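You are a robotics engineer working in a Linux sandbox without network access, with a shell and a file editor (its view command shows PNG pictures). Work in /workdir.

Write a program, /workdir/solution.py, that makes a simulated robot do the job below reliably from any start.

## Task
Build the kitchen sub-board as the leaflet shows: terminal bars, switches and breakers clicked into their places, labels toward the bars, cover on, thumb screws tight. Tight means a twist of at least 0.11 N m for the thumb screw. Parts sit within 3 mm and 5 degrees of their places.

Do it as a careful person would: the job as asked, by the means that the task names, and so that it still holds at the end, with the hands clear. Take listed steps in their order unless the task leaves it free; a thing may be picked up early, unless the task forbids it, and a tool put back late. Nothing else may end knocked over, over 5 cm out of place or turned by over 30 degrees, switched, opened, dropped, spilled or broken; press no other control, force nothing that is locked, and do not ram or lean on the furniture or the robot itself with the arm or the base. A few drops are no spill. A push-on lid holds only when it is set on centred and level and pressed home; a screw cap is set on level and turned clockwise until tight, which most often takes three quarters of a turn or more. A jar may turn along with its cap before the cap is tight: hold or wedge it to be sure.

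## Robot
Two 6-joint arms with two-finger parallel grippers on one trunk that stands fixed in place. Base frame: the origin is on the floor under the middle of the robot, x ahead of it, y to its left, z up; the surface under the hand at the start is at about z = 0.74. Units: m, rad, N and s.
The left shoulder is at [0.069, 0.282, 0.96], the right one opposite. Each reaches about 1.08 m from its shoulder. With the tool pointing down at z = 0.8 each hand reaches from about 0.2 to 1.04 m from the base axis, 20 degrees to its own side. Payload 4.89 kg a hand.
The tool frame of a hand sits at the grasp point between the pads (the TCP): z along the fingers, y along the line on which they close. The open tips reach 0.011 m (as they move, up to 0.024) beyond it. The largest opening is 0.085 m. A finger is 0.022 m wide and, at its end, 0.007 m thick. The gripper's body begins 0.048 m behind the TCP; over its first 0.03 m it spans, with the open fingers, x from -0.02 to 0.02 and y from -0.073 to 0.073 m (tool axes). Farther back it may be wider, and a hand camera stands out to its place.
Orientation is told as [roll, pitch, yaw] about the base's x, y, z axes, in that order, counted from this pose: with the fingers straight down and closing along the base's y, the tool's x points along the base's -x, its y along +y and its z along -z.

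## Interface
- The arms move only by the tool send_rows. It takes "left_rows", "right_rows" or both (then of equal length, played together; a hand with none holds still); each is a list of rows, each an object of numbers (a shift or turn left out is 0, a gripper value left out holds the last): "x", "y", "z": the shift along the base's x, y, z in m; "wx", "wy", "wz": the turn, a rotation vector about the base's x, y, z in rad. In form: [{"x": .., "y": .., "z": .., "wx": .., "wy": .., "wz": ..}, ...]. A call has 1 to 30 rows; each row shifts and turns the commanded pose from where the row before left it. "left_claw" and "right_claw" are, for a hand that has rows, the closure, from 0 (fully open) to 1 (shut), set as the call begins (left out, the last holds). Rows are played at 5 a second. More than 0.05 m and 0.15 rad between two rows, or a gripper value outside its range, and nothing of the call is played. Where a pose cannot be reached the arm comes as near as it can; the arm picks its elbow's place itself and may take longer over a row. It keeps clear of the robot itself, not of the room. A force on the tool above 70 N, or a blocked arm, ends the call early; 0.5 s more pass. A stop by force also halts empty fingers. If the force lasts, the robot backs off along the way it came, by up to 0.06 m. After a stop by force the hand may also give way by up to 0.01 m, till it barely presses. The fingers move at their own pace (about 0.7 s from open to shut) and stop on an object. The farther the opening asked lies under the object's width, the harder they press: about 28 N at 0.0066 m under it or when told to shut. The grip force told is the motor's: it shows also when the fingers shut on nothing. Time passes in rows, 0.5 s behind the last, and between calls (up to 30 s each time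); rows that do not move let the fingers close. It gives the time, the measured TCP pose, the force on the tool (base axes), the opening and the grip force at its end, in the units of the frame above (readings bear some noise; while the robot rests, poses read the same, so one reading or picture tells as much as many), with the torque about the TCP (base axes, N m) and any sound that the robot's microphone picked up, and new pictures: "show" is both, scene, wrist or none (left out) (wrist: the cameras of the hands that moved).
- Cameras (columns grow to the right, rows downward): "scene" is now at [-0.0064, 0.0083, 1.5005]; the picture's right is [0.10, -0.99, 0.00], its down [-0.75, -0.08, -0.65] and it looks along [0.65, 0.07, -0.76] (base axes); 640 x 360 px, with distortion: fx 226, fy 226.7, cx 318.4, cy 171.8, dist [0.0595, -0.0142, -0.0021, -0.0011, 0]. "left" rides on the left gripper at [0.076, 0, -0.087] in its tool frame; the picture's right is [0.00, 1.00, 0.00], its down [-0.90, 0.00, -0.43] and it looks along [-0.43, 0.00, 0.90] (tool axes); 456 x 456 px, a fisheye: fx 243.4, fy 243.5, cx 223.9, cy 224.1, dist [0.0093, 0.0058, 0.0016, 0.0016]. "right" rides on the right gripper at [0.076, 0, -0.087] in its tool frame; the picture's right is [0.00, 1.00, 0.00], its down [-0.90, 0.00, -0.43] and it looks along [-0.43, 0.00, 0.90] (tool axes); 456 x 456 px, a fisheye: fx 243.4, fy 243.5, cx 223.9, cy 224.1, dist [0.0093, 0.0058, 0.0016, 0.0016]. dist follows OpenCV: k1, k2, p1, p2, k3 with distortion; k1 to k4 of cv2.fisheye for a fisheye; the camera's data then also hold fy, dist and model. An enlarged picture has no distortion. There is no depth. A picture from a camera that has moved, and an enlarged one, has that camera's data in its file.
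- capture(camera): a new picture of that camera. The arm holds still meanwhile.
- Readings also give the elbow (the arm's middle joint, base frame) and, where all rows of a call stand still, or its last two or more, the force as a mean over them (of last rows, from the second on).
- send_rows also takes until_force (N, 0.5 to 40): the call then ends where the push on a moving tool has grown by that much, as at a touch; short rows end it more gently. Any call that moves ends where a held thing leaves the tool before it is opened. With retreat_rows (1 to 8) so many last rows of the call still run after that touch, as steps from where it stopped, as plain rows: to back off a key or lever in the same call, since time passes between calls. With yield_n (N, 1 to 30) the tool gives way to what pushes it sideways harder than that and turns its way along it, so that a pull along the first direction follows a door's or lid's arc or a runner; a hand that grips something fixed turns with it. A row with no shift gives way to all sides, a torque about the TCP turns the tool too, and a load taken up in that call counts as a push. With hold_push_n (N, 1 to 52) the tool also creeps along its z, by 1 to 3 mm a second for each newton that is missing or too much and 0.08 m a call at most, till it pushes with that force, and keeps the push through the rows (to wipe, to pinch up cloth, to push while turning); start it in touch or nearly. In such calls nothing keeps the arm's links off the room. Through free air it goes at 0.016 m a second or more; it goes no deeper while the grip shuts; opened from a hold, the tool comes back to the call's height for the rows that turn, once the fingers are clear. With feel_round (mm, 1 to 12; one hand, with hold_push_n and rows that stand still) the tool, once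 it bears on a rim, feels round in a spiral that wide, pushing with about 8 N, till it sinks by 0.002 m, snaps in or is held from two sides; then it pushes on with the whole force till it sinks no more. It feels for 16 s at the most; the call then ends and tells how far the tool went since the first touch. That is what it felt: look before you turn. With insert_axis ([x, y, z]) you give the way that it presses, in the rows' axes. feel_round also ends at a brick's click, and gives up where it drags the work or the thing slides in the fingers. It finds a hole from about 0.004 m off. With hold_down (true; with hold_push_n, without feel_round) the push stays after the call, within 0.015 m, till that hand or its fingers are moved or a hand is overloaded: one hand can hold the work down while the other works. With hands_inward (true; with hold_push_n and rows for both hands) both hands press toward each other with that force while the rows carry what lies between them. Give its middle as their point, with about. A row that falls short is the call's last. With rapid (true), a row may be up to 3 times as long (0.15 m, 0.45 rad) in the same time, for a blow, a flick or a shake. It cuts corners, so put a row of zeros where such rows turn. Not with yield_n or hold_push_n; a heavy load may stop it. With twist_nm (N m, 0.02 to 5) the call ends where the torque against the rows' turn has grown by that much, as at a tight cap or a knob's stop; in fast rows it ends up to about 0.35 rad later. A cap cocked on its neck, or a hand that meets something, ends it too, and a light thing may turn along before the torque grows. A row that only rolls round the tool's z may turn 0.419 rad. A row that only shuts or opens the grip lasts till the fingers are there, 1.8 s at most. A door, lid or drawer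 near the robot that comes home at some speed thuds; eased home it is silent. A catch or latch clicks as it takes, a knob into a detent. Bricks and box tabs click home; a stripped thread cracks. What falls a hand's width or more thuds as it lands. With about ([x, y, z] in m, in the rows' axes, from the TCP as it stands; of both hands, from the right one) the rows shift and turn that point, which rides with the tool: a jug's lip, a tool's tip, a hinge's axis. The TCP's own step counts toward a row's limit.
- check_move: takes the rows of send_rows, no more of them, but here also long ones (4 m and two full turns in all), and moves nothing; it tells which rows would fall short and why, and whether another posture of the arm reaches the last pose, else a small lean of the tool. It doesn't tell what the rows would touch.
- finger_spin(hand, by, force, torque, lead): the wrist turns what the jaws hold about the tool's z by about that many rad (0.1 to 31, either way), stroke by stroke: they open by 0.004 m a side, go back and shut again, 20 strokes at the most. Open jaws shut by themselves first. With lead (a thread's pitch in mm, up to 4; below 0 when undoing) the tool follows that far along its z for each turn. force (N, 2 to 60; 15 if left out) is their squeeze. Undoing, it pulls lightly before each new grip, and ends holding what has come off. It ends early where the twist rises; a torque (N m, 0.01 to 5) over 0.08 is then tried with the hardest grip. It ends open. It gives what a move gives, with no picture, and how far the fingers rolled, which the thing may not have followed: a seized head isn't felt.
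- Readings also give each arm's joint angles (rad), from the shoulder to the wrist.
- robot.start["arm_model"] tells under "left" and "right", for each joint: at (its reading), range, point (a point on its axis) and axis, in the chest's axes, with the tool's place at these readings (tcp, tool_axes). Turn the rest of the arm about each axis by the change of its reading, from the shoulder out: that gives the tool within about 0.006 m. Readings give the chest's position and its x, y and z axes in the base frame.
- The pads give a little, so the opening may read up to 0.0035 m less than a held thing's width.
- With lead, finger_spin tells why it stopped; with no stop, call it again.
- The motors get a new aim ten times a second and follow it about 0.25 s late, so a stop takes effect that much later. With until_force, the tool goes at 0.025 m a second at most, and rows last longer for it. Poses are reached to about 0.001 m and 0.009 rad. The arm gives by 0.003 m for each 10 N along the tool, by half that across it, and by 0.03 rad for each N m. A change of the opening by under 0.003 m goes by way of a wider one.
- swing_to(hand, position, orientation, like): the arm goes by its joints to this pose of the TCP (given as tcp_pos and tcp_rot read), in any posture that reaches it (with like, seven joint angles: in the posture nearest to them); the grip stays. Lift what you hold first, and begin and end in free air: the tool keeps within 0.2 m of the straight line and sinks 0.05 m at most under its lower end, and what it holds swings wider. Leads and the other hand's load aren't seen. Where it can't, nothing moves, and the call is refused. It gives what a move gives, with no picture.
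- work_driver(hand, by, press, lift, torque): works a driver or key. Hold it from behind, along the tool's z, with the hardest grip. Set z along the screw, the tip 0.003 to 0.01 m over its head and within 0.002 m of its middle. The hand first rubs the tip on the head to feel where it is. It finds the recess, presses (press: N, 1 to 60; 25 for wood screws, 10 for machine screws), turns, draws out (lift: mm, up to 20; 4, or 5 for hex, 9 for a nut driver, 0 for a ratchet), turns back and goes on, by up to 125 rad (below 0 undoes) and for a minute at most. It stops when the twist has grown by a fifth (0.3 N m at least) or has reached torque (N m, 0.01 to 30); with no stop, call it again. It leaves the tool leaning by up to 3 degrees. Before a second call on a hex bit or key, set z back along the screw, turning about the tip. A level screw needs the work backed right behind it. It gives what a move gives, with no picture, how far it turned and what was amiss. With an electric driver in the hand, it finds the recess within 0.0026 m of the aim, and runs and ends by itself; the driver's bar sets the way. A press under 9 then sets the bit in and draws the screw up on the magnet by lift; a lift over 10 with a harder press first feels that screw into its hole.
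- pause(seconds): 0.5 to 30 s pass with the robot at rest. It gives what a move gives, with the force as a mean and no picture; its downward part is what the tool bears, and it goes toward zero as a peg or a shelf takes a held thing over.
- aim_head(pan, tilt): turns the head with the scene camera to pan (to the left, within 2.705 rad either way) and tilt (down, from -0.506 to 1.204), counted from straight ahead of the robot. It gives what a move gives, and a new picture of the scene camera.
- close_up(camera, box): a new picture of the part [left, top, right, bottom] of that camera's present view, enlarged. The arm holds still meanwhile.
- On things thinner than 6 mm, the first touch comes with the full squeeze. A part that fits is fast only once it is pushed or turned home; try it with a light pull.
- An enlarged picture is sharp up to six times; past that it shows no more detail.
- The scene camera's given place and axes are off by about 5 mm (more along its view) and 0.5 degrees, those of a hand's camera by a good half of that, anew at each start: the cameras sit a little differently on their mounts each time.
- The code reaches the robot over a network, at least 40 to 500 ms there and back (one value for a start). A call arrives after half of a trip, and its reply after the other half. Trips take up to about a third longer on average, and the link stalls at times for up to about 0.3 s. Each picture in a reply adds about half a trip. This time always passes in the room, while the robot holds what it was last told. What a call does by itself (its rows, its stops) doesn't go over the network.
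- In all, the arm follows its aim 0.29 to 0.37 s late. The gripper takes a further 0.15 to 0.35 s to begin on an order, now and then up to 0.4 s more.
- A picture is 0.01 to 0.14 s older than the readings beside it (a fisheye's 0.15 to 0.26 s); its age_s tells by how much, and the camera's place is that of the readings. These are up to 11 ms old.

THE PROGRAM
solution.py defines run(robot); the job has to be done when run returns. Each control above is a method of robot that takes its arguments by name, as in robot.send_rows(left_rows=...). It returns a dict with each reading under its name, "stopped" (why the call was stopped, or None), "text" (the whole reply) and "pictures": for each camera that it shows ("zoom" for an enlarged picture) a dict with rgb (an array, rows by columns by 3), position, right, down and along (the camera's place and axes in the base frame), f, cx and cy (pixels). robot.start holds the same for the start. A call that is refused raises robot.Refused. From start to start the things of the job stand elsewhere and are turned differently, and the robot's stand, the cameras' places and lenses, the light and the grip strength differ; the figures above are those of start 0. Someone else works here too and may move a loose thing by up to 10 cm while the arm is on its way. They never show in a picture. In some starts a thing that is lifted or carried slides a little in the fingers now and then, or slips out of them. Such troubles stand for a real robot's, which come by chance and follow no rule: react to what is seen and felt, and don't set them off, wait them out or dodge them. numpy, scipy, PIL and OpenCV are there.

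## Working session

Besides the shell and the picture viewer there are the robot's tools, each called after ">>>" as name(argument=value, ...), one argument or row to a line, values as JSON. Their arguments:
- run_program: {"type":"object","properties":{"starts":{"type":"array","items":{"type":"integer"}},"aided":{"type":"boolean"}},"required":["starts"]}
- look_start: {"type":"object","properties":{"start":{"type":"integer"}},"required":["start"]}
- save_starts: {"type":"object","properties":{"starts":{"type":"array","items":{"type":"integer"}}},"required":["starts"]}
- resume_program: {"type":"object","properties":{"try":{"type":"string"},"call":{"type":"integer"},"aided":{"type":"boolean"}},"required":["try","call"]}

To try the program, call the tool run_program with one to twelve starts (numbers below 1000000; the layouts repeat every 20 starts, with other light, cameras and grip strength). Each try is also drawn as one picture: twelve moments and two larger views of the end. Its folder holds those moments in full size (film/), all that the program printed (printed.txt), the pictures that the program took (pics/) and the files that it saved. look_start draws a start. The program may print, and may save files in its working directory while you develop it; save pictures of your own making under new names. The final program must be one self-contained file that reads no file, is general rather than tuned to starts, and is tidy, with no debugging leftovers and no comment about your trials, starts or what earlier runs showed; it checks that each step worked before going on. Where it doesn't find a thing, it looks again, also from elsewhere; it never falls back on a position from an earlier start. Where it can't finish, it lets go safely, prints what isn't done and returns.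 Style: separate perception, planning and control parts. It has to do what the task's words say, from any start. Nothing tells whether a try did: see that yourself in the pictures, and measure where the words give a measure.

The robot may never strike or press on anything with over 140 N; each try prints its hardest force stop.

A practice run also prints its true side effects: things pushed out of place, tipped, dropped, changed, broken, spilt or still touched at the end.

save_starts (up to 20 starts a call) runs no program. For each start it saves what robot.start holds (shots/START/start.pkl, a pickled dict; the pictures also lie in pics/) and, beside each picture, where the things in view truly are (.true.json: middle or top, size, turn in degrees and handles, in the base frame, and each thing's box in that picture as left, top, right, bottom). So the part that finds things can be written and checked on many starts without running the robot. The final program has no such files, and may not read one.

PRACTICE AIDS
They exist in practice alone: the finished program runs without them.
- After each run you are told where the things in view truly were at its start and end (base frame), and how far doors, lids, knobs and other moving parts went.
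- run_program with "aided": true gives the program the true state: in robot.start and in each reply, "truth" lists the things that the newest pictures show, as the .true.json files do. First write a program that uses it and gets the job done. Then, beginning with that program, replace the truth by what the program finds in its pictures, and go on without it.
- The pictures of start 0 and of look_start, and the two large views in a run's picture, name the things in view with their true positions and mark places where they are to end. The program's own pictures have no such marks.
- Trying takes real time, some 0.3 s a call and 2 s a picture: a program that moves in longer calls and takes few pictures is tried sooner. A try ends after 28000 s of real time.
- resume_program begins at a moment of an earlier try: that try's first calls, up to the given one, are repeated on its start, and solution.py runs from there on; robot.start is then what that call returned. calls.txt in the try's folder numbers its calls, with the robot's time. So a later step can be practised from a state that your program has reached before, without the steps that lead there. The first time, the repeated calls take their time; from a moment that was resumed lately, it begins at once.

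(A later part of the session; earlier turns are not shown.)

```bash
cd /workdir && ls -la . src tools dev runs && wc -l src/*.py && cat src/a_geometry.py src/b_models.py
```

```text
.:
total 148
drwxr-xr-x 10 agent agent  4096 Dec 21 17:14 .
drwxr-xr-x 22 root  root   4096 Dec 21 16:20 ..
-rw-r--r--  1 agent agent   341 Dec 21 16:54 M5.pkl
drwxr-xr-x  2 agent agent  4096 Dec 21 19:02 dev
drwxr-xr-x  2 agent agent  4096 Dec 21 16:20 pics
drwxr-xr-x 33 agent agent  4096 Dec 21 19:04 runs
drwxr-xr-x 22 agent agent  4096 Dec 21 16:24 shots
-rw-r--r--  1 agent agent 85992 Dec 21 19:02 solution.py
drwxr-xr-x  2 agent agent  4096 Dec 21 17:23 src
drwxr-xr-x  3 agent agent  4096 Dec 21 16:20 start0
-rw-r--r--  1 agent agent 16972 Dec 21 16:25 tab.txt
drwxr-xr-x  2 agent agent  4096 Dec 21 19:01 tools
drwxr-xr-x  2 agent agent  4096 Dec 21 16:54 view

dev:
total 24
drwxr-xr-x  2 agent agent 4096 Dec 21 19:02 .
drwxr-xr-x 10 agent agent 4096 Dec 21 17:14 ..
-rw-r--r--  1 agent agent  937 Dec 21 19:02 arm1.py
-rw-r--r--  1 agent agent 7353 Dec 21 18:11 log.py
-rw-r--r--  1 agent agent 1561 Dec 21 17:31 survey0.py

runs:
total 132
drwxr-xr-x 33 agent agent 4096 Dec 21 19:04 .
drwxr-xr-x 10 agent agent 4096 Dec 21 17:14 ..
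drwxr-xr-x  4 agent agent 4096 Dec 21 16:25 002_start11
drwxr-xr-x  4 agent agent 4096 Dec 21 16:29 003_start11
drwxr-xr-x  4 agent agent 4096 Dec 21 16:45 004_start11
drwxr-xr-x  4 agent agent 4096 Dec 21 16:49 005_start11
drwxr-xr-x  4 agent agent 4096 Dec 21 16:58 006_start20
drwxr-xr-x  4 agent agent 4096 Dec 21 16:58 006_start32
drwxr-xr-x  4 agent agent 4096 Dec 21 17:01 007_start11
drwxr-xr-x  4 agent agent 4096 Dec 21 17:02 008_start11
drwxr-xr-x  4 agent agent 4096 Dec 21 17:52 009_start100
drwxr-xr-x  4 agent agent 4096 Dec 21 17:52 009_start101
drwxr-xr-x  4 agent agent 4096 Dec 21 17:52 009_start102
drwxr-xr-x  4 agent agent 4096 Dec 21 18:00 009_start103
drwxr-xr-x  4 agent agent 4096 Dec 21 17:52 009_start104
drwxr-xr-x  4 agent agent 4096 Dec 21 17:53 009_start105
drwxr-xr-x  4 agent agent 4096 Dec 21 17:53 009_start106
drwxr-xr-x  4 agent agent 4096 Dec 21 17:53 009_start107
drwxr-xr-x  4 agent agent 4096 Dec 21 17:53 009_start108
drwxr-xr-x  4 agent agent 4096 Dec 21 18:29 009_start109
drwxr-xr-x  4 agent agent 4096 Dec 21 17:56 010_start110
drwxr-xr-x  4 agent agent 4096 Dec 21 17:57 010_start111
drwxr-xr-x  4 agent agent 4096 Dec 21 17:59 010_start112
drwxr-xr-x  4 agent agent 4096 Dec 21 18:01 010_start113
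drwxr-xr-x  4 agent agent 4096 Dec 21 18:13 010_start114
drwxr-xr-x  4 agent agent 4096 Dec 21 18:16 010_start115
drwxr-xr-x  4 agent agent 4096 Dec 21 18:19 010_start116
drwxr-xr-x  4 agent agent 4096 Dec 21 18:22 010_start117
drwxr-xr-x  4 agent agent 4096 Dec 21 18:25 010_start118
drwxr-xr-x  4 agent agent 4096 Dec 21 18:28 010_start119
drwxr-xr-x  4 agent agent 4096 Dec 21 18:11 011_start131
drwxr-xr-x  4 agent agent 4096 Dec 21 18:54 012_start131
drwxr-xr-x  4 agent agent 4096 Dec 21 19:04 013_start131x

src:
total 104
drwxr-xr-x  2 agent agent  4096 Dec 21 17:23 .
drwxr-xr-x 10 agent agent  4096 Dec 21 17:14 ..
-rw-r--r--  1 agent agent  9070 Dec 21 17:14 a_geometry.py
-rw-r--r--  1 agent agent  8325 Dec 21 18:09 b_models.py
-rw-r--r--  1 agent agent 18049 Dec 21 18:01 c_perception.py
-rw-r--r--  1 agent agent 11397 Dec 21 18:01 d_scene.py
-rw-r--r--  1 agent agent 15785 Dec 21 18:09 e_planning.py
-rw-r--r--  1 agent agent  6651 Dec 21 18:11 f_control.py
-rw-r--r--  1 agent agent 15764 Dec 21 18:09 g_job.py

tools:
total 1396
drwxr-xr-x  2 agent agent   4096 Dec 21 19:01 .
drwxr-xr-x 10 agent agent   4096 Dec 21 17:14 ..
-rw-r--r--  1 agent agent    755 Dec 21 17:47 an1.py
-rw-r--r--  1 agent agent    452 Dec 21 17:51 an2.py
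-rw-r--r--  1 agent agent   3438 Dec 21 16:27 base.py
-rw-r--r--  1 agent agent    467 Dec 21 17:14 build.py
-rw-r--r--  1 agent agent    707 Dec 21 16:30 c1.py
-rw-r--r--  1 agent agent    366 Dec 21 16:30 c2.py
-rw-r--r--  1 agent agent   5627 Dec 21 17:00 collect.py
-rw-r--r--  1 agent agent  85053 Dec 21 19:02 core.py
-rw-r--r--  1 agent agent   4752 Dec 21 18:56 data.py
-rw-r--r--  1 agent agent    881 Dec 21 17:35 dbg.py
-rw-r--r--  1 agent agent   1570 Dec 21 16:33 g1.py
-rw-r--r--  1 agent agent   2808 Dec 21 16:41 g2.py
-rw-r--r--  1 agent agent   6269 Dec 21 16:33 geo.py
-rw-r--r--  1 agent agent    803 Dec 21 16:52 h1.py
-rw-r--r--  1 agent agent    470 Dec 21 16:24 mont.py
-rw-r--r--  1 agent agent    725 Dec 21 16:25 mz.py
-rw-r--r--  1 agent agent    745 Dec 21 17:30 ortho.py
-rw-r--r--  1 agent agent   1747 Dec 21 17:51 pal0.py
-rw-r--r--  1 agent agent   1417 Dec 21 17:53 palfit.py
-rw-r--r--  1 agent agent    244 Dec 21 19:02 s1.txt
-rw-r--r--  1 agent agent    250 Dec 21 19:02 s2.txt
-rw-r--r--  1 agent agent 604117 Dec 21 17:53 samples0.pkl
-rw-r--r--  1 agent agent 603432 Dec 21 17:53 samples1.pkl
-rw-r--r--  1 agent agent    184 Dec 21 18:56 show.py
-rw-r--r--  1 agent agent    775 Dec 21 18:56 t1.py
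-rw-r--r--  1 agent agent   1729 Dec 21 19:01 t2.py
-rw-r--r--  1 agent agent    741 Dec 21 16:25 tab.py
-rw-r--r--  1 agent agent   3146 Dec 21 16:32 tri.py
-rw-r--r--  1 agent agent   1320 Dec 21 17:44 truecal.py
-rw-r--r--  1 agent agent   2796 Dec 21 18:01 tsearch.py
  203 src/a_geometry.py
  171 src/b_models.py
  353 src/c_perception.py
  226 src/d_scene.py
  337 src/e_planning.py
  141 src/f_control.py
  353 src/g_job.py
 1784 total
"""Builds the kitchen sub-board: terminal bars, switches, breakers, cover and thumb screws.

The file has five parts: geometry, models of the things, perception, planning and control.
The job at its end joins them. Poses are 4 x 4 matrices, lengths are in metres unless a
table says millimetres.
"""
import itertools
from dataclasses import dataclass, field
from functools import cached_property, lru_cache

import cv2
import numpy as np
from scipy import ndimage
from scipy.spatial.transform import Rotation

# ======================================================================================
# Geometry
# ======================================================================================

MM = 1e-3
X, Y, Z = np.eye(3)


def frame(axes=None, origin=(0, 0, 0)):
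    pose = np.eye(4)
    if axes is not None:
        pose[:3, :3] = axes
    pose[:3, 3] = origin
    return pose


def shift(x=0.0, y=0.0, z=0.0):
    return frame(origin=(x, y, z))


def turn(vector):
    return frame(Rotation.from_rotvec(vector).as_matrix())


def inv(pose):
    return frame(pose[:3, :3].T, -pose[:3, :3].T @ pose[:3, 3])


def apply(pose, points):
    return np.asarray(points) @ pose[:3, :3].T + pose[:3, 3]


def unit(vectors):
    return vectors / (np.linalg.norm(vectors, axis=-1, keepdims=True) + 1e-12)


def nudge(pose, step):
    """The pose shifted by step[:3] and turned about its own origin by step[3:], in outer axes."""
    return frame(turn(step[3:])[:3, :3] @ pose[:3, :3], pose[:3, 3] + step[:3])


def step_between(start, end):
    """The step for which nudge(start, step) is end."""
    spin = Rotation.from_matrix(end[:3, :3] @ start[:3, :3].T).as_rotvec()
    return np.r_[end[:3, 3] - start[:3, 3], spin]


def apart(one, other):
    """Distance and angle between two poses."""
    step = step_between(one, other)
    return np.linalg.norm(step[:3]), np.linalg.norm(step[3:])


def swing(start, end):
    """The least turn that takes one direction to another."""
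    axis = np.cross(start, end)
    if np.linalg.norm(axis) < 1e-9:
        axis = np.cross(start, Y if abs(start[1]) < 0.9 else X)
    return turn(unit(axis) * angle_between(start, end))


def angle_between(one, other):
    return np.arctan2(np.linalg.norm(np.cross(one, other)), np.dot(one, other))


def line(start, end, length=0.045, angle=0.14):
    """Poses on the straight way from start (left out) to end, no farther apart than given."""
    step = step_between(start, end)
    count = int(max(np.linalg.norm(step[:3]) / length, np.linalg.norm(step[3:]) / angle)) + 1
    return [nudge(start, step * k / count) for k in range(1, count + 1)]


@dataclass
class Solids:
    """Boxes in any attitude, each with the margin that is to stay free around it."""
    poses: np.ndarray
    half: np.ndarray
    margin: np.ndarray

    @staticmethod
    def joined(many):
        return Solids(*(np.concatenate([getattr(s, key) for s in many]) for key in ("poses", "half", "margin")))

    def at(self, poses):
        """A copy of the boxes at each of the poses."""
        poses = np.reshape(poses, (-1, 1, 4, 4))
        return Solids((poses @ self.poses).reshape(-1, 4, 4), np.tile(self.half, (len(poses), 1)),
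                      np.tile(self.margin, len(poses)))

    def slack(self, other, enough=0.01):
        """The least room that is left between the two sets beyond their margins, up to enough."""
        reach, other_reach = (np.einsum("nij,nj->ni", np.abs(s.poses[:, :3, :3]), s.half) + s.margin[:, None]
                              for s in (self, other))
        offset = self.poses[:, None, :3, 3] - other.poses[:, :3, 3]
        i, j = np.nonzero((np.abs(offset) - reach[:, None] - other_reach).max(2) < enough)
        mine, theirs = self.poses[i, :3, :3], other.poses[j, :3, :3]
        a, b = mine.transpose(0, 2, 1), theirs.transpose(0, 2, 1)
        ways = unit(np.concatenate([a, b, np.cross(a[:, :, None], b[:, None]).reshape(-1, 9, 3)], 1))
        gaps = (np.abs(ways @ offset[i, j, :, None]) - np.abs(ways @ mine) @ self.half[i, :, None]
                - np.abs(ways @ theirs) @ other.half[j, :, None])[..., 0]
        gaps = np.where(np.linalg.norm(ways, axis=2) > 0.99, gaps, -np.inf).max(1)
        return (gaps - self.margin[i] - other.margin[j]).min(initial=enough)


class Shape:
    """A rigid thing made of blocks (x0, x1, y0, y1, z0, z1, colour) and upright rods
    (x, y, radius, z0, z1, colour), given in millimetres. Its edges are sampled at spacing."""

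    def __init__(self, blocks=(), rods=(), spacing=2.0):
        self.pieces = list(blocks), list(rods)
        self.colours = np.array([p[-1] for p in (*blocks, *rods)] + ["nothing"])
        self.spacing = spacing * MM
        self.blocks = np.sort(np.array([b[:6] for b in blocks], float).reshape(-1, 3, 2)) * MM
        self.rods = np.array([r[:5] for r in rods], float).reshape(-1, 5) * MM
        around_rods = [[(x - r, x + r), (y - r, y + r), (z0, z1)] for x, y, r, z0, z1 in self.rods]
        self.spans = np.r_[self.blocks, np.reshape(around_rods, (-1, 3, 2))]
        self.corners = np.array([corner for span in self.spans for corner in itertools.product(*span)])
        self.middle = (self.corners.min(0) + self.corners.max(0)) / 2
        self.radius = np.linalg.norm(self.corners - self.middle, axis=1).max()

    def with_parts(self, parts):
        """This shape with further (shape, pose) joined to it, none of them turned."""
        blocks, rods = map(list, self.pieces)
        for shape, pose in parts:
            x, y, z = pose[:3, 3] / MM
            blocks += [(*np.add(b[:6], (x, x, y, y, z, z)), b[6]) for b in shape.pieces[0]]
            rods += [(*np.add(r[:5], (x, y, 0, z, z)), r[5]) for r in shape.pieces[1]]
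        return Shape(blocks, rods, self.spacing / MM)

    def solids(self, margin=0.0):
        poses = np.array([shift(*span.mean(1)) for span in self.spans])
        return Solids(poses, np.diff(self.spans)[..., 0] / 2, np.broadcast_to(margin, len(poses)))

    def cast(self, eye, rays):
        """For each ray: how far it runs, which piece it meets (-1: none) and on which side."""
        rate = 1 / np.where(np.abs(rays) < 1e-12, 1e-12, rays)
        entry = np.zeros((len(rays), len(self.blocks)))
        leave, side = entry + np.inf, entry.astype(int) - 1
        for axis in range(3):
            one, two = (rate[:, axis, None] * (self.blocks[:, axis, k] - eye[axis]) for k in (0, 1))
            near = np.minimum(one, two)
            side[near > entry] = axis
            entry, leave = np.maximum(entry, near), np.minimum(leave, np.maximum(one, two))
        depth = np.where((entry < leave) & (side >= 0), entry, np.inf)
        if len(self.rods):
            off = eye[:2] - self.rods[:, :2]
            a = (rays[:, :2] ** 2).sum(1)[:, None] + 1e-15
            b = rays[:, :2] @ off.T
            square = b * b - a * ((off ** 2).sum(1) - self.rods[:, 2] ** 2)
            root = np.sqrt(np.maximum(square, 0))
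            one, two = ((self.rods[:, k] - eye[2]) * rate[:, 2:] for k in (3, 4))
            cap, wall = np.minimum(one, two), (-b - root) / a
            entry = np.maximum(cap, wall)
            met = (square > 0) & (entry > 0) & (entry < np.minimum((root - b) / a, np.maximum(one, two)))
            depth = np.c_[depth, np.where(met, entry, np.inf)]
            side = np.c_[side, np.where(cap > wall, 2, 3)]
        piece, ray = depth.argmin(1), np.arange(len(rays))
        depth = depth[ray, piece]
        return depth, np.where(np.isfinite(depth), piece, -1), side[ray, piece]

    def _stations(self, start, end):
        count = int((end - start) / self.spacing)
        return start + (np.arange(count) + 0.5) / max(count, 1) * (end - start)

    @cached_property
    def _fixed_edges(self):
        rows = []
        for span, axis in itertools.product(self.blocks, range(3)):
            along, one, two = np.roll(span, -axis, 0)
            for point in itertools.product(self._stations(*along), one, two):
                rows.append([*np.roll(point, axis), *np.eye(3)[axis]])
        for x, y, radius, *ends in self.rods:
            count = max(12, int(2 * np.pi * radius / self.spacing))
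            for z, angle in itertools.product(ends, np.arange(count) * 2 * np.pi / count):
                cos, sin = np.cos(angle), np.sin(angle)
                rows.append([x + radius * cos, y + radius * sin, z, -sin, cos, 0])
        return np.array(rows)

    def edges(self, eye):
        """Points on all edges and on the rods' outlines as seen from eye, and their directions."""
        rows = []
        for x, y, radius, z0, z1 in self.rods:
            facing = np.arctan2(eye[1] - y, eye[0] - x)
            spread = np.arccos(min(1.0, radius / (np.hypot(eye[0] - x, eye[1] - y) + 1e-9)))
            for angle, z in itertools.product((facing - spread, facing + spread), self._stations(z0, z1)):
                rows.append([x + radius * np.cos(angle), y + radius * np.sin(angle), z, *Z])
        rows = np.r_[self._fixed_edges, np.reshape(rows, (-1, 6))]
        return rows[:, :3], rows[:, 3:]
# ======================================================================================
# Models of the things and of the hand (millimetres, z up from a thing's underside)
# ======================================================================================

RAIL_Y, BARS_Y, POST_X = -14, 55, 96
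FLOOR_Z, POST_Z = 24, 71
COVER_Z, COVER_TOP = 35, 39
SHANK = 14
SCREW_HEAD = 18.6 * MM


@dataclass(eq=False)
class Thing:
    """Something on the table. Its pose is None while it is not known."""
    name: str
    shape: Shape
    colour: str                 # by which it is looked for
    ups: tuple = (Z,)           # own directions that point up in its usual resting poses
    symmetry: int = 1           # turns about z in which it looks the same
    margin: float = 0.0         # room to be kept around it
    pose: np.ndarray = None

    @property
    def spins(self):
        """The turns after which it looks the same."""
        return [turn(Z * 2 * np.pi * k / self.symmetry) for k in range(self.symmetry)]

    @property
    def middle(self):
        return apply(self.pose, self.shape.middle)


@dataclass(eq=False)
class Part(Thing):
    """A thing that is to be fitted to the back box."""
    seat: np.ndarray = None     # its place in the box's frame
    lead_in: tuple = (0, 0, 0)  # from the seat to where the last push begins
    push: float = 0.0           # the force that takes it home
    clicks: bool = False
    lean: float = 0.55          # how far the hand may lean while fitting it
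    pinches: tuple = ()         # (axis, block, cost): blocks that the pads may pinch along an axis
    rests: tuple = (Z,)         # own directions that may point up when it is set down, best first


def mirrored(blocks, axis):
    """The blocks and their mirror images across the plane x = 0 or y = 0."""
    signs = [-1 if k // 2 == axis else 1 for k in range(6)]
    return [*blocks, *((*np.multiply(b[:6], signs), b[6]) for b in blocks)]


def walls(x, y, thickness, z0, z1, colour):
    """Four walls, standing inside the rectangle with these half sides."""
    return (mirrored([(x - thickness, x, -y, y, z0, z1, colour)], 0)
            + mirrored([(thickness - x, x - thickness, y - thickness, y, z0, z1, colour)], 1))


def back_box():
    blocks = [(-130, 130, -95, 95, 0, 18, "board"), (-110, 110, -80, 80, 18, FLOOR_Z, "grey"),
              (-84, 84, RAIL_Y - 17.5, RAIL_Y + 17.5, FLOOR_Z, 30.4, "steel"),
              *walls(112, 82, 2.7, 18, 42, "grey")]
    for x, side in itertools.product(range(-72, 73, 18), (-1, 1)):
        blocks.append((x - 1.4, x + 1.4, RAIL_Y + 20 * side, RAIL_Y + 40 * side, FLOOR_Z, 30, "grey"))
    for x, colour in ((-42, "blue"), (42, "green")):
        for end in (-1, 1):
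            blocks.append((x + 30.6 * end, x + 33.5 * end, BARS_Y - 10.5, BARS_Y + 10.5, FLOOR_Z, 31, colour))
            blocks += [(x + 14 * end, x + 30.6 * end, BARS_Y + 7.6 * side, BARS_Y + 10.5 * side, FLOOR_Z, 31, colour)
                       for side in (-1, 1)]
    rods = [(x, RAIL_Y, radius, bottom, POST_Z + lift, colour) for x in (-POST_X, POST_X)
            for radius, bottom, lift, colour in ((7, FLOOR_Z, 0, "grey"), (4.5, 70, 0.05, "brass"),
                                                 (2.6, 70, 0.1, "dark"))]
    return Thing("back box", Shape(blocks, rods, spacing=3), "grey")


def switch(name, colour, x, half):
    """A main switch or trip switch (two ways wide) or a breaker (one way wide)."""
    poles = (-9, 9) if half > 9 else (0,)
    body = (-half, half, -41, 41, 8, 45, "white")
    nose = (-half, half, -22.4, 22.4, 45, 69, colour)
    label = half - (1.8 if half > 9 else 0.8)
    blocks = [body, nose, (2.1 - half, half - 2.1, -13.8, -7, 69, 76, "dark"),
              (-label, label, 6.3, 21.2, 68, 69.1, "label"),
              *mirrored([(pole - 6.2, pole + 6.2, 18.3, 40, 0, 8, "white") for pole in poles], 1)]
    if colour == "slate":
        blocks.append((4, 13, -2, 4, 69, 71, "yellow"))
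    rods = [(pole, y, 3.5, 44, 45.1, "steel") for pole in poles for y in (-32, 32)]
    return Part(name, Shape(blocks, rods), colour, ups=(Z, X, -X), seat=shift(x * MM, RAIL_Y * MM, FLOOR_Z * MM),
                lead_in=(2.5 * MM, 0, 10 * MM), push=20, clicks=True,
                pinches=((1, nose, 0), (0, (*body[:5], nose[5]), 1)), rests=(Z, X, -X))


def terminal_bar(colour, x):
    body = (-30, 30, -7, 7, 0, 18.2, colour)
    shape = Shape([body, (-27, 27, -3.9, 3.9, 18.2, 24.2, "brass")],
                  [(8.62 * (k - 2.5), 0, 2.75, 24.2, 25.6, "steel") for k in range(6)], spacing=1.5)
    return Part(f"{colour} terminal bar", shape, colour, ups=(Z, Y), symmetry=2,
                seat=shift(x * MM, BARS_Y * MM, FLOOR_Z * MM), lead_in=(0, 0, 11 * MM), push=10, clicks=True,
                pinches=((1, body, 0), (0, body, 0.6)), rests=(Z, Y, -Y))


def cover():
    strip = (-72, 72, 31.2, 44.2, COVER_TOP, 55, "label")
    plate = (COVER_TOP - 3, COVER_TOP, "white")
    blocks = [strip, (-73, 73, -86, -37.5, *plate), (-73, 73, 9.5, 86, *plate),
              *mirrored([(73, 116, -86, 86, *plate)], 0), *walls(116, 86, 2.8, 0, plate[0], "white")]
    rods = [(x, RAIL_Y, 3.4, plate[0], COVER_TOP + 0.1, "dark") for x in (-POST_X, POST_X)]
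    return Part("cover", Shape(blocks, rods, spacing=3), "white", seat=shift(z=COVER_Z * MM),
                lead_in=(0, 0, 32 * MM), push=8, lean=0.3, pinches=((1, strip, 0),))


def thumb_screw(name, x):
    shape = Shape(rods=[(0, 0, 2.5, 0, SHANK, "steel"), (0, 0, 9.3, SHANK, 27, "dark"), (0, 0, 8.3, 27, 28, "dark")],
                  spacing=1.0)
    return Part(name, shape, "dark", ups=(Z, X, -Z), symmetry=12, seat=shift(x * MM, RAIL_Y * MM, (POST_Z - 6) * MM),
                lead_in=(0, 0, 13 * MM), push=4, lean=1.0, pinches=((1, (-6, 6, -9.5, 9.5, SHANK, 28), 0),),
                rests=(X, -X))


def parts_board(name):
    return Thing(name, Shape([(-125, 125, -150, 150, 0, 9, "board")], spacing=5), "board", symmetry=2, margin=1 * MM)


def screw_block():
    """The wooden block on one of the parts boards, in that board's frame."""
    return Thing("block", Shape([(-112, -6, 73, 104, 9, 27, "block")]), "block", margin=1 * MM)


def leaflet_stand(name):
    """A leaning sheet, in steps, on a base plate with two gussets behind it."""
    blocks = [(-210, 210, -96.5, 96.5, 0, 3, "paper")]
    for step in range(15):
        z0, z1 = 265 * step / 15, 265 * (step + 1) / 15
        blocks.append((-210, 210, 0.51 * z0 - 96.5, 0.51 * z1 - 96.5, z0, z1, "paper"))
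    for z in range(0, 180, 30):
        blocks += mirrored([(125, 127, 0.51 * z - 90, 80 - 0.47 * z, z, z + 30, "paper")], 0)
    return Thing(name, Shape(blocks, spacing=8), "paper", margin=5 * MM)


def leaflet_parts():
    """The parts in the order of the leaflet's steps."""
    return [terminal_bar("blue", -42), terminal_bar("green", 42),
            switch("main switch", "red", -54, 17.5), switch("trip switch", "slate", -18, 17.5),
            switch("hob breaker", "purple", 9, 8.5), switch("oven breaker", "orange", 27, 8.5),
            switch("socket breaker", "teal", 45, 8.5), switch("light breaker", "yellow", 63, 8.5),
            cover(), thumb_screw("first thumb screw", -POST_X), thumb_screw("second thumb screw", POST_X)]


WIDEST = 0.085
PAD_WIDTH, PAD_LENGTH = 0.022, 0.0375


def fingertip(opening):
    """How far the fingertips reach beyond the TCP."""
    return float(np.interp(opening, (0.02, 0.045, 0.06, WIDEST), (0.024, 0.022, 0.019, 0.011)))


@lru_cache(maxsize=None)
def _hand_shape(opening_mm):
    pad, tip = opening_mm / 2, fingertip(opening_mm * MM) / MM
    finger = [(-11, 11, pad, pad + 7, tip - 37.5, tip, "finger"),
              (-8, 8, pad + 7, pad + 13.5, tip - 40, tip - 5.5, "finger"),
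              (-14, 14, pad, pad + 31, tip - 58, tip - 38, "link"),
              (-19.5, 19.5, min(pad, 20), max(pad + 31, 68), -92, tip - 58, "link")]
    body = [(-20, 20, -40, 40, -100, -46, "body"), (-38, 38, -38, 38, -190, -94, "body"),
            (-55, -29, -17, 17, -135, -77, "body"), (63, 100, -17, 17, -114, -76, "body"),
            (38, 75, -12, 12, -128, -98, "body")]
    return Shape(mirrored(finger, 1) + body)


def hand_shape(opening):
    """The gripper with its camera, in the tool's frame."""
    return _hand_shape(round(opening / MM * 2) / 2)
```

```bash
cd /workdir && cat src/c_perception.py
```

```text
# ======================================================================================
# Perception
# ======================================================================================

# Each colour's usual tints, as mean and spread of the three values that tints() gives.
PALETTE = (
    ("block", (0.014, 0.018, 0.16), (0.008, 0.014, 0.13)),
    ("block", (0.033, 0.066, -0.41), (0.011, 0.021, 0.21)),
    ("blue", (-0.113, -0.405, -0.32), (0.010, 0.026, 0.25)),
    ("blue", (-0.093, -0.345, -0.49), (0.013, 0.031, 0.22)),
    ("board", (0.001, 0.039, 0.13), (0.008, 0.014, 0.14)),
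    ("board", (0.010, 0.056, -0.10), (0.008, 0.014, 0.19)),
    ("brass", (-0.024, 0.003, -0.51), (0.040, 0.112, 0.21)),
    ("brass", (-0.012, -0.039, -0.14), (0.014, 0.046, 0.20)),
    ("dark", (-0.016, -0.081, -0.92), (0.021, 0.042, 0.22)),
    ("dark", (-0.042, -0.141, -0.77), (0.011, 0.020, 0.18)),
    ("green", (-0.206, -0.054, -0.44), (0.027, 0.024, 0.19)),
    ("green", (-0.203, 0.025, -0.83), (0.040, 0.024, 0.15)),
    ("grey", (-0.051, -0.154, 0.15), (0.008, 0.014, 0.22)),
    ("grey", (-0.042, -0.132, -0.13), (0.009, 0.019, 0.24)),
    ("label", (-0.002, -0.086, 0.21), (0.065, 0.081, 0.19)),
    ("label", (-0.042, -0.132, 0.33), (0.008, 0.013, 0.19)),
    ("orange", (0.164, 0.192, -0.33), (0.018, 0.033, 0.24)),
    ("orange", (0.197, 0.256, -0.49), (0.015, 0.036, 0.20)),
    ("paper", (-0.043, -0.129, 0.50), (0.008, 0.013, 0.15)),
    ("paper", (-0.034, -0.105, 0.26), (0.009, 0.017, 0.18)),
    ("paper", (-0.015, -0.058, -0.03), (0.019, 0.035, 0.23)),
    ("purple", (0.042, -0.317, -0.21), (0.013, 0.022, 0.20)),
    ("purple", (0.038, -0.238, -0.51), (0.014, 0.025, 0.20)),
    ("red", (0.304, 0.106, -0.48), (0.045, 0.029, 0.18)),
    ("red", (0.396, 0.168, -0.65), (0.042, 0.030, 0.18)),
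    ("slate", (-0.039, -0.121, -0.47), (0.009, 0.022, 0.20)),
    ("slate", (-0.053, -0.162, -0.26), (0.008, 0.015, 0.24)),
    ("steel", (-0.051, -0.150, 0.05), (0.009, 0.018, 0.16)),
    ("steel", (-0.032, -0.101, -0.09), (0.012, 0.029, 0.18)),
    ("table", (0.002, 0.005, -0.12), (0.008, 0.013, 0.16)),
    ("table", (-0.005, -0.009, 0.06), (0.008, 0.013, 0.12)),
    ("teal", (-0.241, -0.270, -0.32), (0.025, 0.020, 0.16)),
    ("teal", (-0.186, -0.190, -0.45), (0.023, 0.037, 0.17)),
    ("white", (-0.026, -0.078, -0.09), (0.009, 0.024, 0.20)),
    ("white", (-0.044, -0.135, 0.43), (0.008, 0.015, 0.19)),
    ("yellow", (0.007, 0.237, -0.11), (0.011, 0.046, 0.15)),
    ("yellow", (0.027, 0.291, -0.36), (0.014, 0.034, 0.14)),
    ("table", (0.010, 0.020, -0.60), (0.015, 0.030, 0.30)),
    ("other", (0.000, -0.100, 0.00), (0.300, 0.300, 1.00)),
)
COLOURS = sorted({row[0] for row in PALETTE})
PIXEL_OFFSET = (-0.15, -0.47)   # of an enlarged picture's middle from the stated one


def tints(rgb, table):
    """Redness, yellowness and log brightness of colours, taken relative to the table's colour."""
    red, green, blue = np.moveaxis((rgb + 4) / (table + 4), -1, 0)
    total = red + green + blue
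    return np.stack([(red - green) / total, (red + green - 2 * blue) / (2 * total), np.log(total / 3)], -1)


def doubt(shifts, turns, axes=np.eye(3)):
    """A pose's uncertainty as a matrix, from its spreads in mm and rad along and about the axes."""
    return np.kron(np.eye(2), axes) * np.r_[np.broadcast_to(shifts, 3) * MM, np.broadcast_to(turns, 3)]


def moved(shape, pose, steps):
    """The pose after each step; steps turn the shape about its middle."""
    steps = np.reshape(steps, (-1, 6))
    poses = np.tile(np.eye(4), (len(steps), 1, 1))
    poses[:, :3, :3] = Rotation.from_rotvec(steps[:, 3:]).as_matrix() @ pose[:3, :3]
    poses[:, :3, 3] = apply(pose, shape.middle) + steps[:, :3] - poses[:, :3, :3] @ shape.middle
    return poses


def resting(shape, up, yaw, place):
    """The pose in which the shape stands with its direction up on top, its middle over the place."""
    pose = turn(Z * yaw) @ swing(up, Z)
    lowest = apply(pose, shape.corners)[:, 2].min()
    return shift(*(place - np.r_[apply(pose, shape.middle)[:2], lowest])) @ pose


@dataclass
class Camera:
    """What has been learnt of a camera: its true pose in its stated one, and the table's colour in it."""
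    correction: np.ndarray = field(default_factory=frame)
    table: np.ndarray = None

    def balance(self, views, table_z):
        x, y = np.mgrid[0.3:0.85:0.005, -0.6:0.5:0.005]
        points = np.c_[x.ravel(), y.ravel(), np.full(x.size, table_z)]
        samples = np.concatenate([sample(v.rgb, v.project(points)[v.holds(points)]) for v in views])
        self.table = np.median(samples, 0)
        for width in (0.05, 0.03, 0.02):
            self.table = np.median(samples[np.hypot(*tints(samples, self.table)[:, :2].T) < width], 0)


def sample(image, pixels):
    """The image's values at the pixels, interpolated."""
    rows = np.moveaxis(pixels[..., ::-1], -1, 0)
    return np.stack([ndimage.map_coordinates(layer, rows, order=1, mode="nearest")
                     for layer in np.moveaxis(image, 2, 0)], -1)


def stated_pose(picture):
    return frame(np.column_stack([picture[k] for k in ("right", "down", "along")]), picture["position"])


class View:
    """An enlarged picture. robot_parts are the (shape, pose) of the robot that may show in it."""

    def __init__(self, picture, camera, robot_parts=()):
        self.rgb = np.asarray(picture["rgb"], np.float32)
        self.camera, self.robot_parts = camera, list(robot_parts)
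        self.stated, self.f = stated_pose(picture), picture["f"]
        self.centre = np.array([picture["cx"], picture["cy"]]) + PIXEL_OFFSET
        self.size = np.array(self.rgb.shape[1::-1])

    @property
    def pose(self):
        return self.stated @ self.camera.correction

    def pixels(self, local):
        return self.centre + self.f * local[..., :2] / np.maximum(local[..., 2:], 1e-3)

    def project(self, points):
        return self.pixels(apply(inv(self.pose), points))

    def holds(self, points, border=3):
        pixels = self.project(points)
        return ((pixels > border) & (pixels < self.size - 1 - border)).all(-1)

    def distance(self, points):
        return np.linalg.norm(points - self.pose[:3, 3], axis=-1)

    def cast(self, shape, pose, pixels):
        """Shape.cast through the pixels, and the rays' start and directions in the shape's frame."""
        local = inv(pose) @ self.pose
        rays = unit(np.c_[(pixels - self.centre) / self.f, np.ones(len(pixels))]) @ local[:3, :3].T
        return (*shape.cast(local[:3, 3], rays), local[:3, 3], rays)

    @cached_property
    def likeness(self):
        """For each colour a half-size map, from 0 to 1, of how well it explains the picture."""
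        values = tints(cv2.pyrDown(self.rgb), self.camera.table).astype(np.float32)
        maps = np.zeros((len(COLOURS), *values.shape[:2]), np.float32)
        for colour, mean, spread in PALETTE:
            squares = (((values - np.float32(mean)) / np.float32(spread)) ** 2).sum(2)
            maps[COLOURS.index(colour)] += (1 + squares / 6) ** -4.5 / np.prod(spread)
        maps[COLOURS.index("table")] *= 3
        return (maps / maps.max(0)) ** 0.5

    def like(self, colours, pixels):
        """The likeness of the pixels to the colours (indices into COLOURS)."""
        column, row = np.moveaxis(np.clip(pixels / 2 + 0.5, 0, (self.size - 1) // 2).astype(int), -1, 0)
        return self.likeness[colours, row, column]

    @cached_property
    def slopes(self):
        """The colour gradients along columns and rows, in units of the picture's usual gradient."""
        smooth = cv2.GaussianBlur(self.rgb, (0, 0), 0.9)
        slopes = np.dstack([cv2.Sobel(smooth, cv2.CV_32F, *order) for order in ((1, 0), (0, 1))])
        return slopes / max(np.median(np.linalg.norm(slopes, axis=2)), 1e-3)


class Sight:
    """A view, with the depth of what is known to stand in it."""
    CELL = 4

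    def __init__(self, view, things):
        self.view = view
        grid = np.dstack(np.meshgrid(*(np.arange(0, n + self.CELL, self.CELL) for n in view.size)))
        depth = np.full(grid.shape[:2], np.inf)
        for shape, pose in view.robot_parts + [(thing.shape, thing.pose) for thing in things]:
            corners = view.project(apply(pose, shape.corners))
            inside = ((grid >= corners.min(0)) & (grid <= corners.max(0))).all(2)
            if inside.any():
                depth[inside] = np.minimum(depth[inside], view.cast(shape, pose, grid[inside])[0])
        self.depth = ndimage.minimum_filter(depth, 3)

    def clear_beyond(self, points):
        """The points' pixels, and how far the sight is clear beyond each; far below 0 outside the picture."""
        local = apply(inv(self.view.pose), points)
        pixels = self.view.pixels(local)
        inside = np.clip(pixels, 3, self.view.size - 4)
        cells = (inside / self.CELL + 0.5).astype(int)
        near = np.linalg.norm(local, axis=-1) * (1 - 2 * self.CELL / self.view.f) - 2 * MM
        return pixels, np.where((inside == pixels).all(-1), self.depth[cells[..., 1], cells[..., 0]] - near, -1)

    def shows(self, points):
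        return self.clear_beyond(points)[1] > 0


class Patches:
    """Points on the side of a shape that faces a sight, with their colours. Those of the rim around
    the shape count against it."""

    def __init__(self, sight, shape, pose, count):
        self.sight, view = sight, sight.view
        corners = view.project(apply(pose, shape.corners))
        low, high = np.clip([corners.min(0), corners.max(0)], -0.4 * view.size, 1.4 * view.size)
        step = max(np.sqrt(np.prod(high - low) / count), (high - low).max() / 60, 1.0)
        rim = max(0.11 * np.sqrt(np.prod(high - low)), 2.1 * step)
        grid = np.dstack(np.meshgrid(*(np.arange(a - rim, b + rim, step) for a, b in zip(low, high))))
        depth, piece, _, eye, rays = view.cast(shape, pose, grid.reshape(-1, 2))
        gap, nearest = ndimage.distance_transform_edt((piece < 0).reshape(grid.shape[:2]), return_indices=True)
        nearest = np.ravel_multi_index(nearest.reshape(2, -1), gap.shape, mode="clip")
        keep = (gap.ravel() < rim / step) & (piece[nearest] >= 0)
        names, colours = np.unique(shape.colours[piece[nearest[keep]]], return_inverse=True)
        on_shape = piece[keep] >= 0
        areas = np.bincount(colours[on_shape], minlength=len(names)) + 4.0
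        self.points = eye + rays[keep] * depth[nearest[keep], None]
        self.colours = np.array([COLOURS.index(name) for name in names], int)[colours]
        self.weights = np.where(on_shape, 1, -0.6) / np.sqrt(areas[colours])
        self.gains = np.maximum(self.weights, 0)

    def read(self, poses):
        """For each pose and point: whether it shows, and how like its colour the picture is there."""
        pixels, clear = self.sight.clear_beyond(self.points @ poses[:, :3, :3].transpose(0, 2, 1) + poses[:, None, :3, 3])
        return clear > 0, self.sight.view.like(self.colours, pixels)


def colour_scorer(sights, shape, pose, count):
    """A function that tells how much the colours speak for poses near this one; hidden parts say nothing."""
    patches = [Patches(sight, shape, pose, count) for sight in sights]
    most = sum(p.gains.sum() for p in patches) + 1.0

    def scores(poses):
        readings = [(p.weights, *p.read(poses)) for p in patches]
        return sum((shown * (like - 0.4)) @ weights for weights, shown, like in readings) / most

    return scores


def colour_match(sights, shape, pose):
    """How well the colours that show agree, 1 at best, and how much of the shape the best sight shows."""
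    agreed, seen, shares = 0.0, 1.0, [0.0]
    for patches in (Patches(sight, shape, pose, 1000) for sight in sights):
        shown, like = (values[0] for values in patches.read(pose[None]))
        agreed, seen = agreed + (shown * like) @ patches.weights, seen + shown @ patches.gains
        shares.append(shown @ patches.gains / (patches.gains.sum() + 1e-9))
    return agreed / seen, max(shares)


def fit_colours(sights, shape, pose, spread):
    """The pose near this one at which the colours agree best."""
    random = np.random.default_rng(0)
    for _ in range(2):
        scorer = colour_scorer(sights, shape, pose, 600)
        mean, width = np.zeros(6), np.ones(6)
        for _ in range(5):
            draws = mean + width * random.normal(size=(100, 6))
            scores = scorer(moved(shape, pose, draws @ spread.T)) - 0.002 * (draws ** 2).sum(1)
            best = draws[np.argsort(scores)[-14:]]
            mean, width = best.mean(0), 0.35 * width + 0.75 * best.std(0)
        pose, spread = moved(shape, pose, spread @ mean)[0], spread * 0.5
    return pose


class Outline:
    """The edges that a sight shows of a shape, and the picture's edges that belong to them."""

    def __init__(self, sight, shape, pose):
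        self.view = view = sight.view
        points, along = shape.edges(apply(inv(pose), view.pose[:3, 3]))
        shown = sight.shows(apply(pose, points))
        self.points, self.along = points[shown], along[shown]
        pixels, normals, grain = self._drawn(pose)
        one, two = (view.cast(shape, pose, pixels + side * normals)[:3] for side in (-1, 1))
        distance, slack = view.distance(apply(pose, self.points)), 5 * grain + 0.3 * MM
        nearest = np.minimum(one[0], two[0])
        contrast = shape.colours[one[1]] != shape.colours[two[1]]
        crease = (one[2] != two[2]) | (np.maximum(one[0], two[0]) > nearest + 2 * slack)
        keep = (np.abs(nearest - distance) < slack) & (contrast | crease)
        self.points, self.along, self.plain = self.points[keep], self.along[keep], contrast[keep]

    def _drawn(self, pose):
        """The points' pixels, the edges' normals in the picture, and a pixel's size at each point."""
        local = inv(self.view.pose) @ pose
        points = apply(local, self.points)
        pixels = self.view.pixels(points)
        ahead = unit(self.view.pixels(apply(local, self.points + self.along * 1e-5)) - pixels)
        return pixels, ahead[:, ::-1] * (1, -1), points[:, 2] / self.view.f

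    def match(self, pose, reach):
        """Finds each point's edge along its normal, within reach mm or, at least, that many pixels."""
        pixels, self.normals, grain = self._drawn(pose)
        self.scale = np.maximum(MM / grain, 1.5)
        span = np.linspace(-1, 1, 21)
        offsets = span * (reach * self.scale + 1)[:, None]
        slopes = sample(self.view.slopes, pixels[:, None] + offsets[..., None] * self.normals[:, None])
        across = slopes[..., :3] * self.normals[:, None, :1] + slopes[..., 3:] * self.normals[:, None, 1:]
        strength = np.linalg.norm(across, axis=2)
        before, at, after = strength[:, :-2], strength[:, 1:-1], strength[:, 2:]
        merit = ((at > before) & (at >= after)) * np.sqrt(at) * np.exp(-1.5 * span[1:-1] ** 2)
        best = np.arange(len(pixels)), merit.argmax(1)
        peak = 0.5 * (after - before)[best] / np.maximum((2 * at - before - after)[best], 1e-6)
        offset = offsets[:, 1:-1][best] + np.clip(peak, -0.5, 0.5) * (offsets[:, 1] - offsets[:, 0])
        self.found = pixels + offset[:, None] * self.normals
        self.trust = np.clip((at[best] * (merit[best] > 0) - 1) / 2, 0, 1)

    def misses(self, pose):
        """How far each point lies from its edge, in mm or, where pixels are coarse, in 1.5 pixels."""
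        return ((self.view.project(apply(pose, self.points)) - self.found) * self.normals).sum(1) / self.scale

    def rates(self, pose, middle):
        """The change of the misses with a step of the shape about its middle, and with one of the camera."""
        points = apply(pose, self.points)
        local = apply(inv(self.view.pose), points)
        pull = np.c_[self.normals, -(self.normals * local[:, :2]).sum(1) / local[:, 2]]
        pull *= (self.view.f / local[:, 2] / self.scale)[:, None]
        outer = pull @ self.view.pose[:3, :3].T
        return np.c_[outer, np.cross(points - middle, outer), -pull, -np.cross(local, pull)]


@dataclass
class Fit:
    pose: np.ndarray = None
    edges: float = 0.0      # the share of the plain edges that were found where the pose puts them
    colours: float = 0.0
    seen: float = 0.0

    @property
    def merit(self):
        return (self.edges + self.colours) / 2

    @property
    def weight(self):
        """The merit, less for what is mostly hidden."""
        return self.merit * min(1.0, 0.55 + 0.6 * self.seen)


def fit_edges(sights, shape, pose, spread, reach=2.0, camera=None):
    """Draws the shape's edges onto the pictures' edges, from a pose that is known to within spread.
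    If a camera is given, its correction is fitted too."""
    unknowns = 12 if camera else 6
    firmness = np.diag(np.r_[np.zeros(6), [(3 * MM) ** -2] * 3, [0.006 ** -2] * 3])[:unknowns, :unknowns]
    firmness[:6, :6] = np.linalg.inv(spread @ spread.T)
    total = np.zeros(unknowns)
    for stage, width in enumerate(np.geomspace(reach, 0.7, 5)):
        if stage % 2 == 0:
            outlines = [Outline(sight, shape, pose) for sight in sights]
        for outline in outlines:
            outline.match(pose, width)
        trust = np.concatenate([o.trust for o in outlines])
        for _ in range(3):
            misses = np.concatenate([o.misses(pose) for o in outlines])
            rates = np.concatenate([o.rates(pose, apply(pose, shape.middle)) for o in outlines])[:, :unknowns]
            weighted = rates.T * (trust / (1 + (misses / (0.3 * width)) ** 2) ** 2 / 0.6 ** 2)
            step = -np.linalg.solve(weighted @ rates + firmness, weighted @ misses + firmness @ total)
            total += step
            pose = moved(shape, pose, step[:6])[0]
            if camera:
                camera.correction = camera.correction @ nudge(frame(), step[6:])
    plain = np.concatenate([o.plain for o in outlines])
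    met = (trust * (np.abs(misses) < 0.5))[plain]
    return Fit(pose, met.sum() / (len(met) + 5), *colour_match(sights, shape, pose))
```

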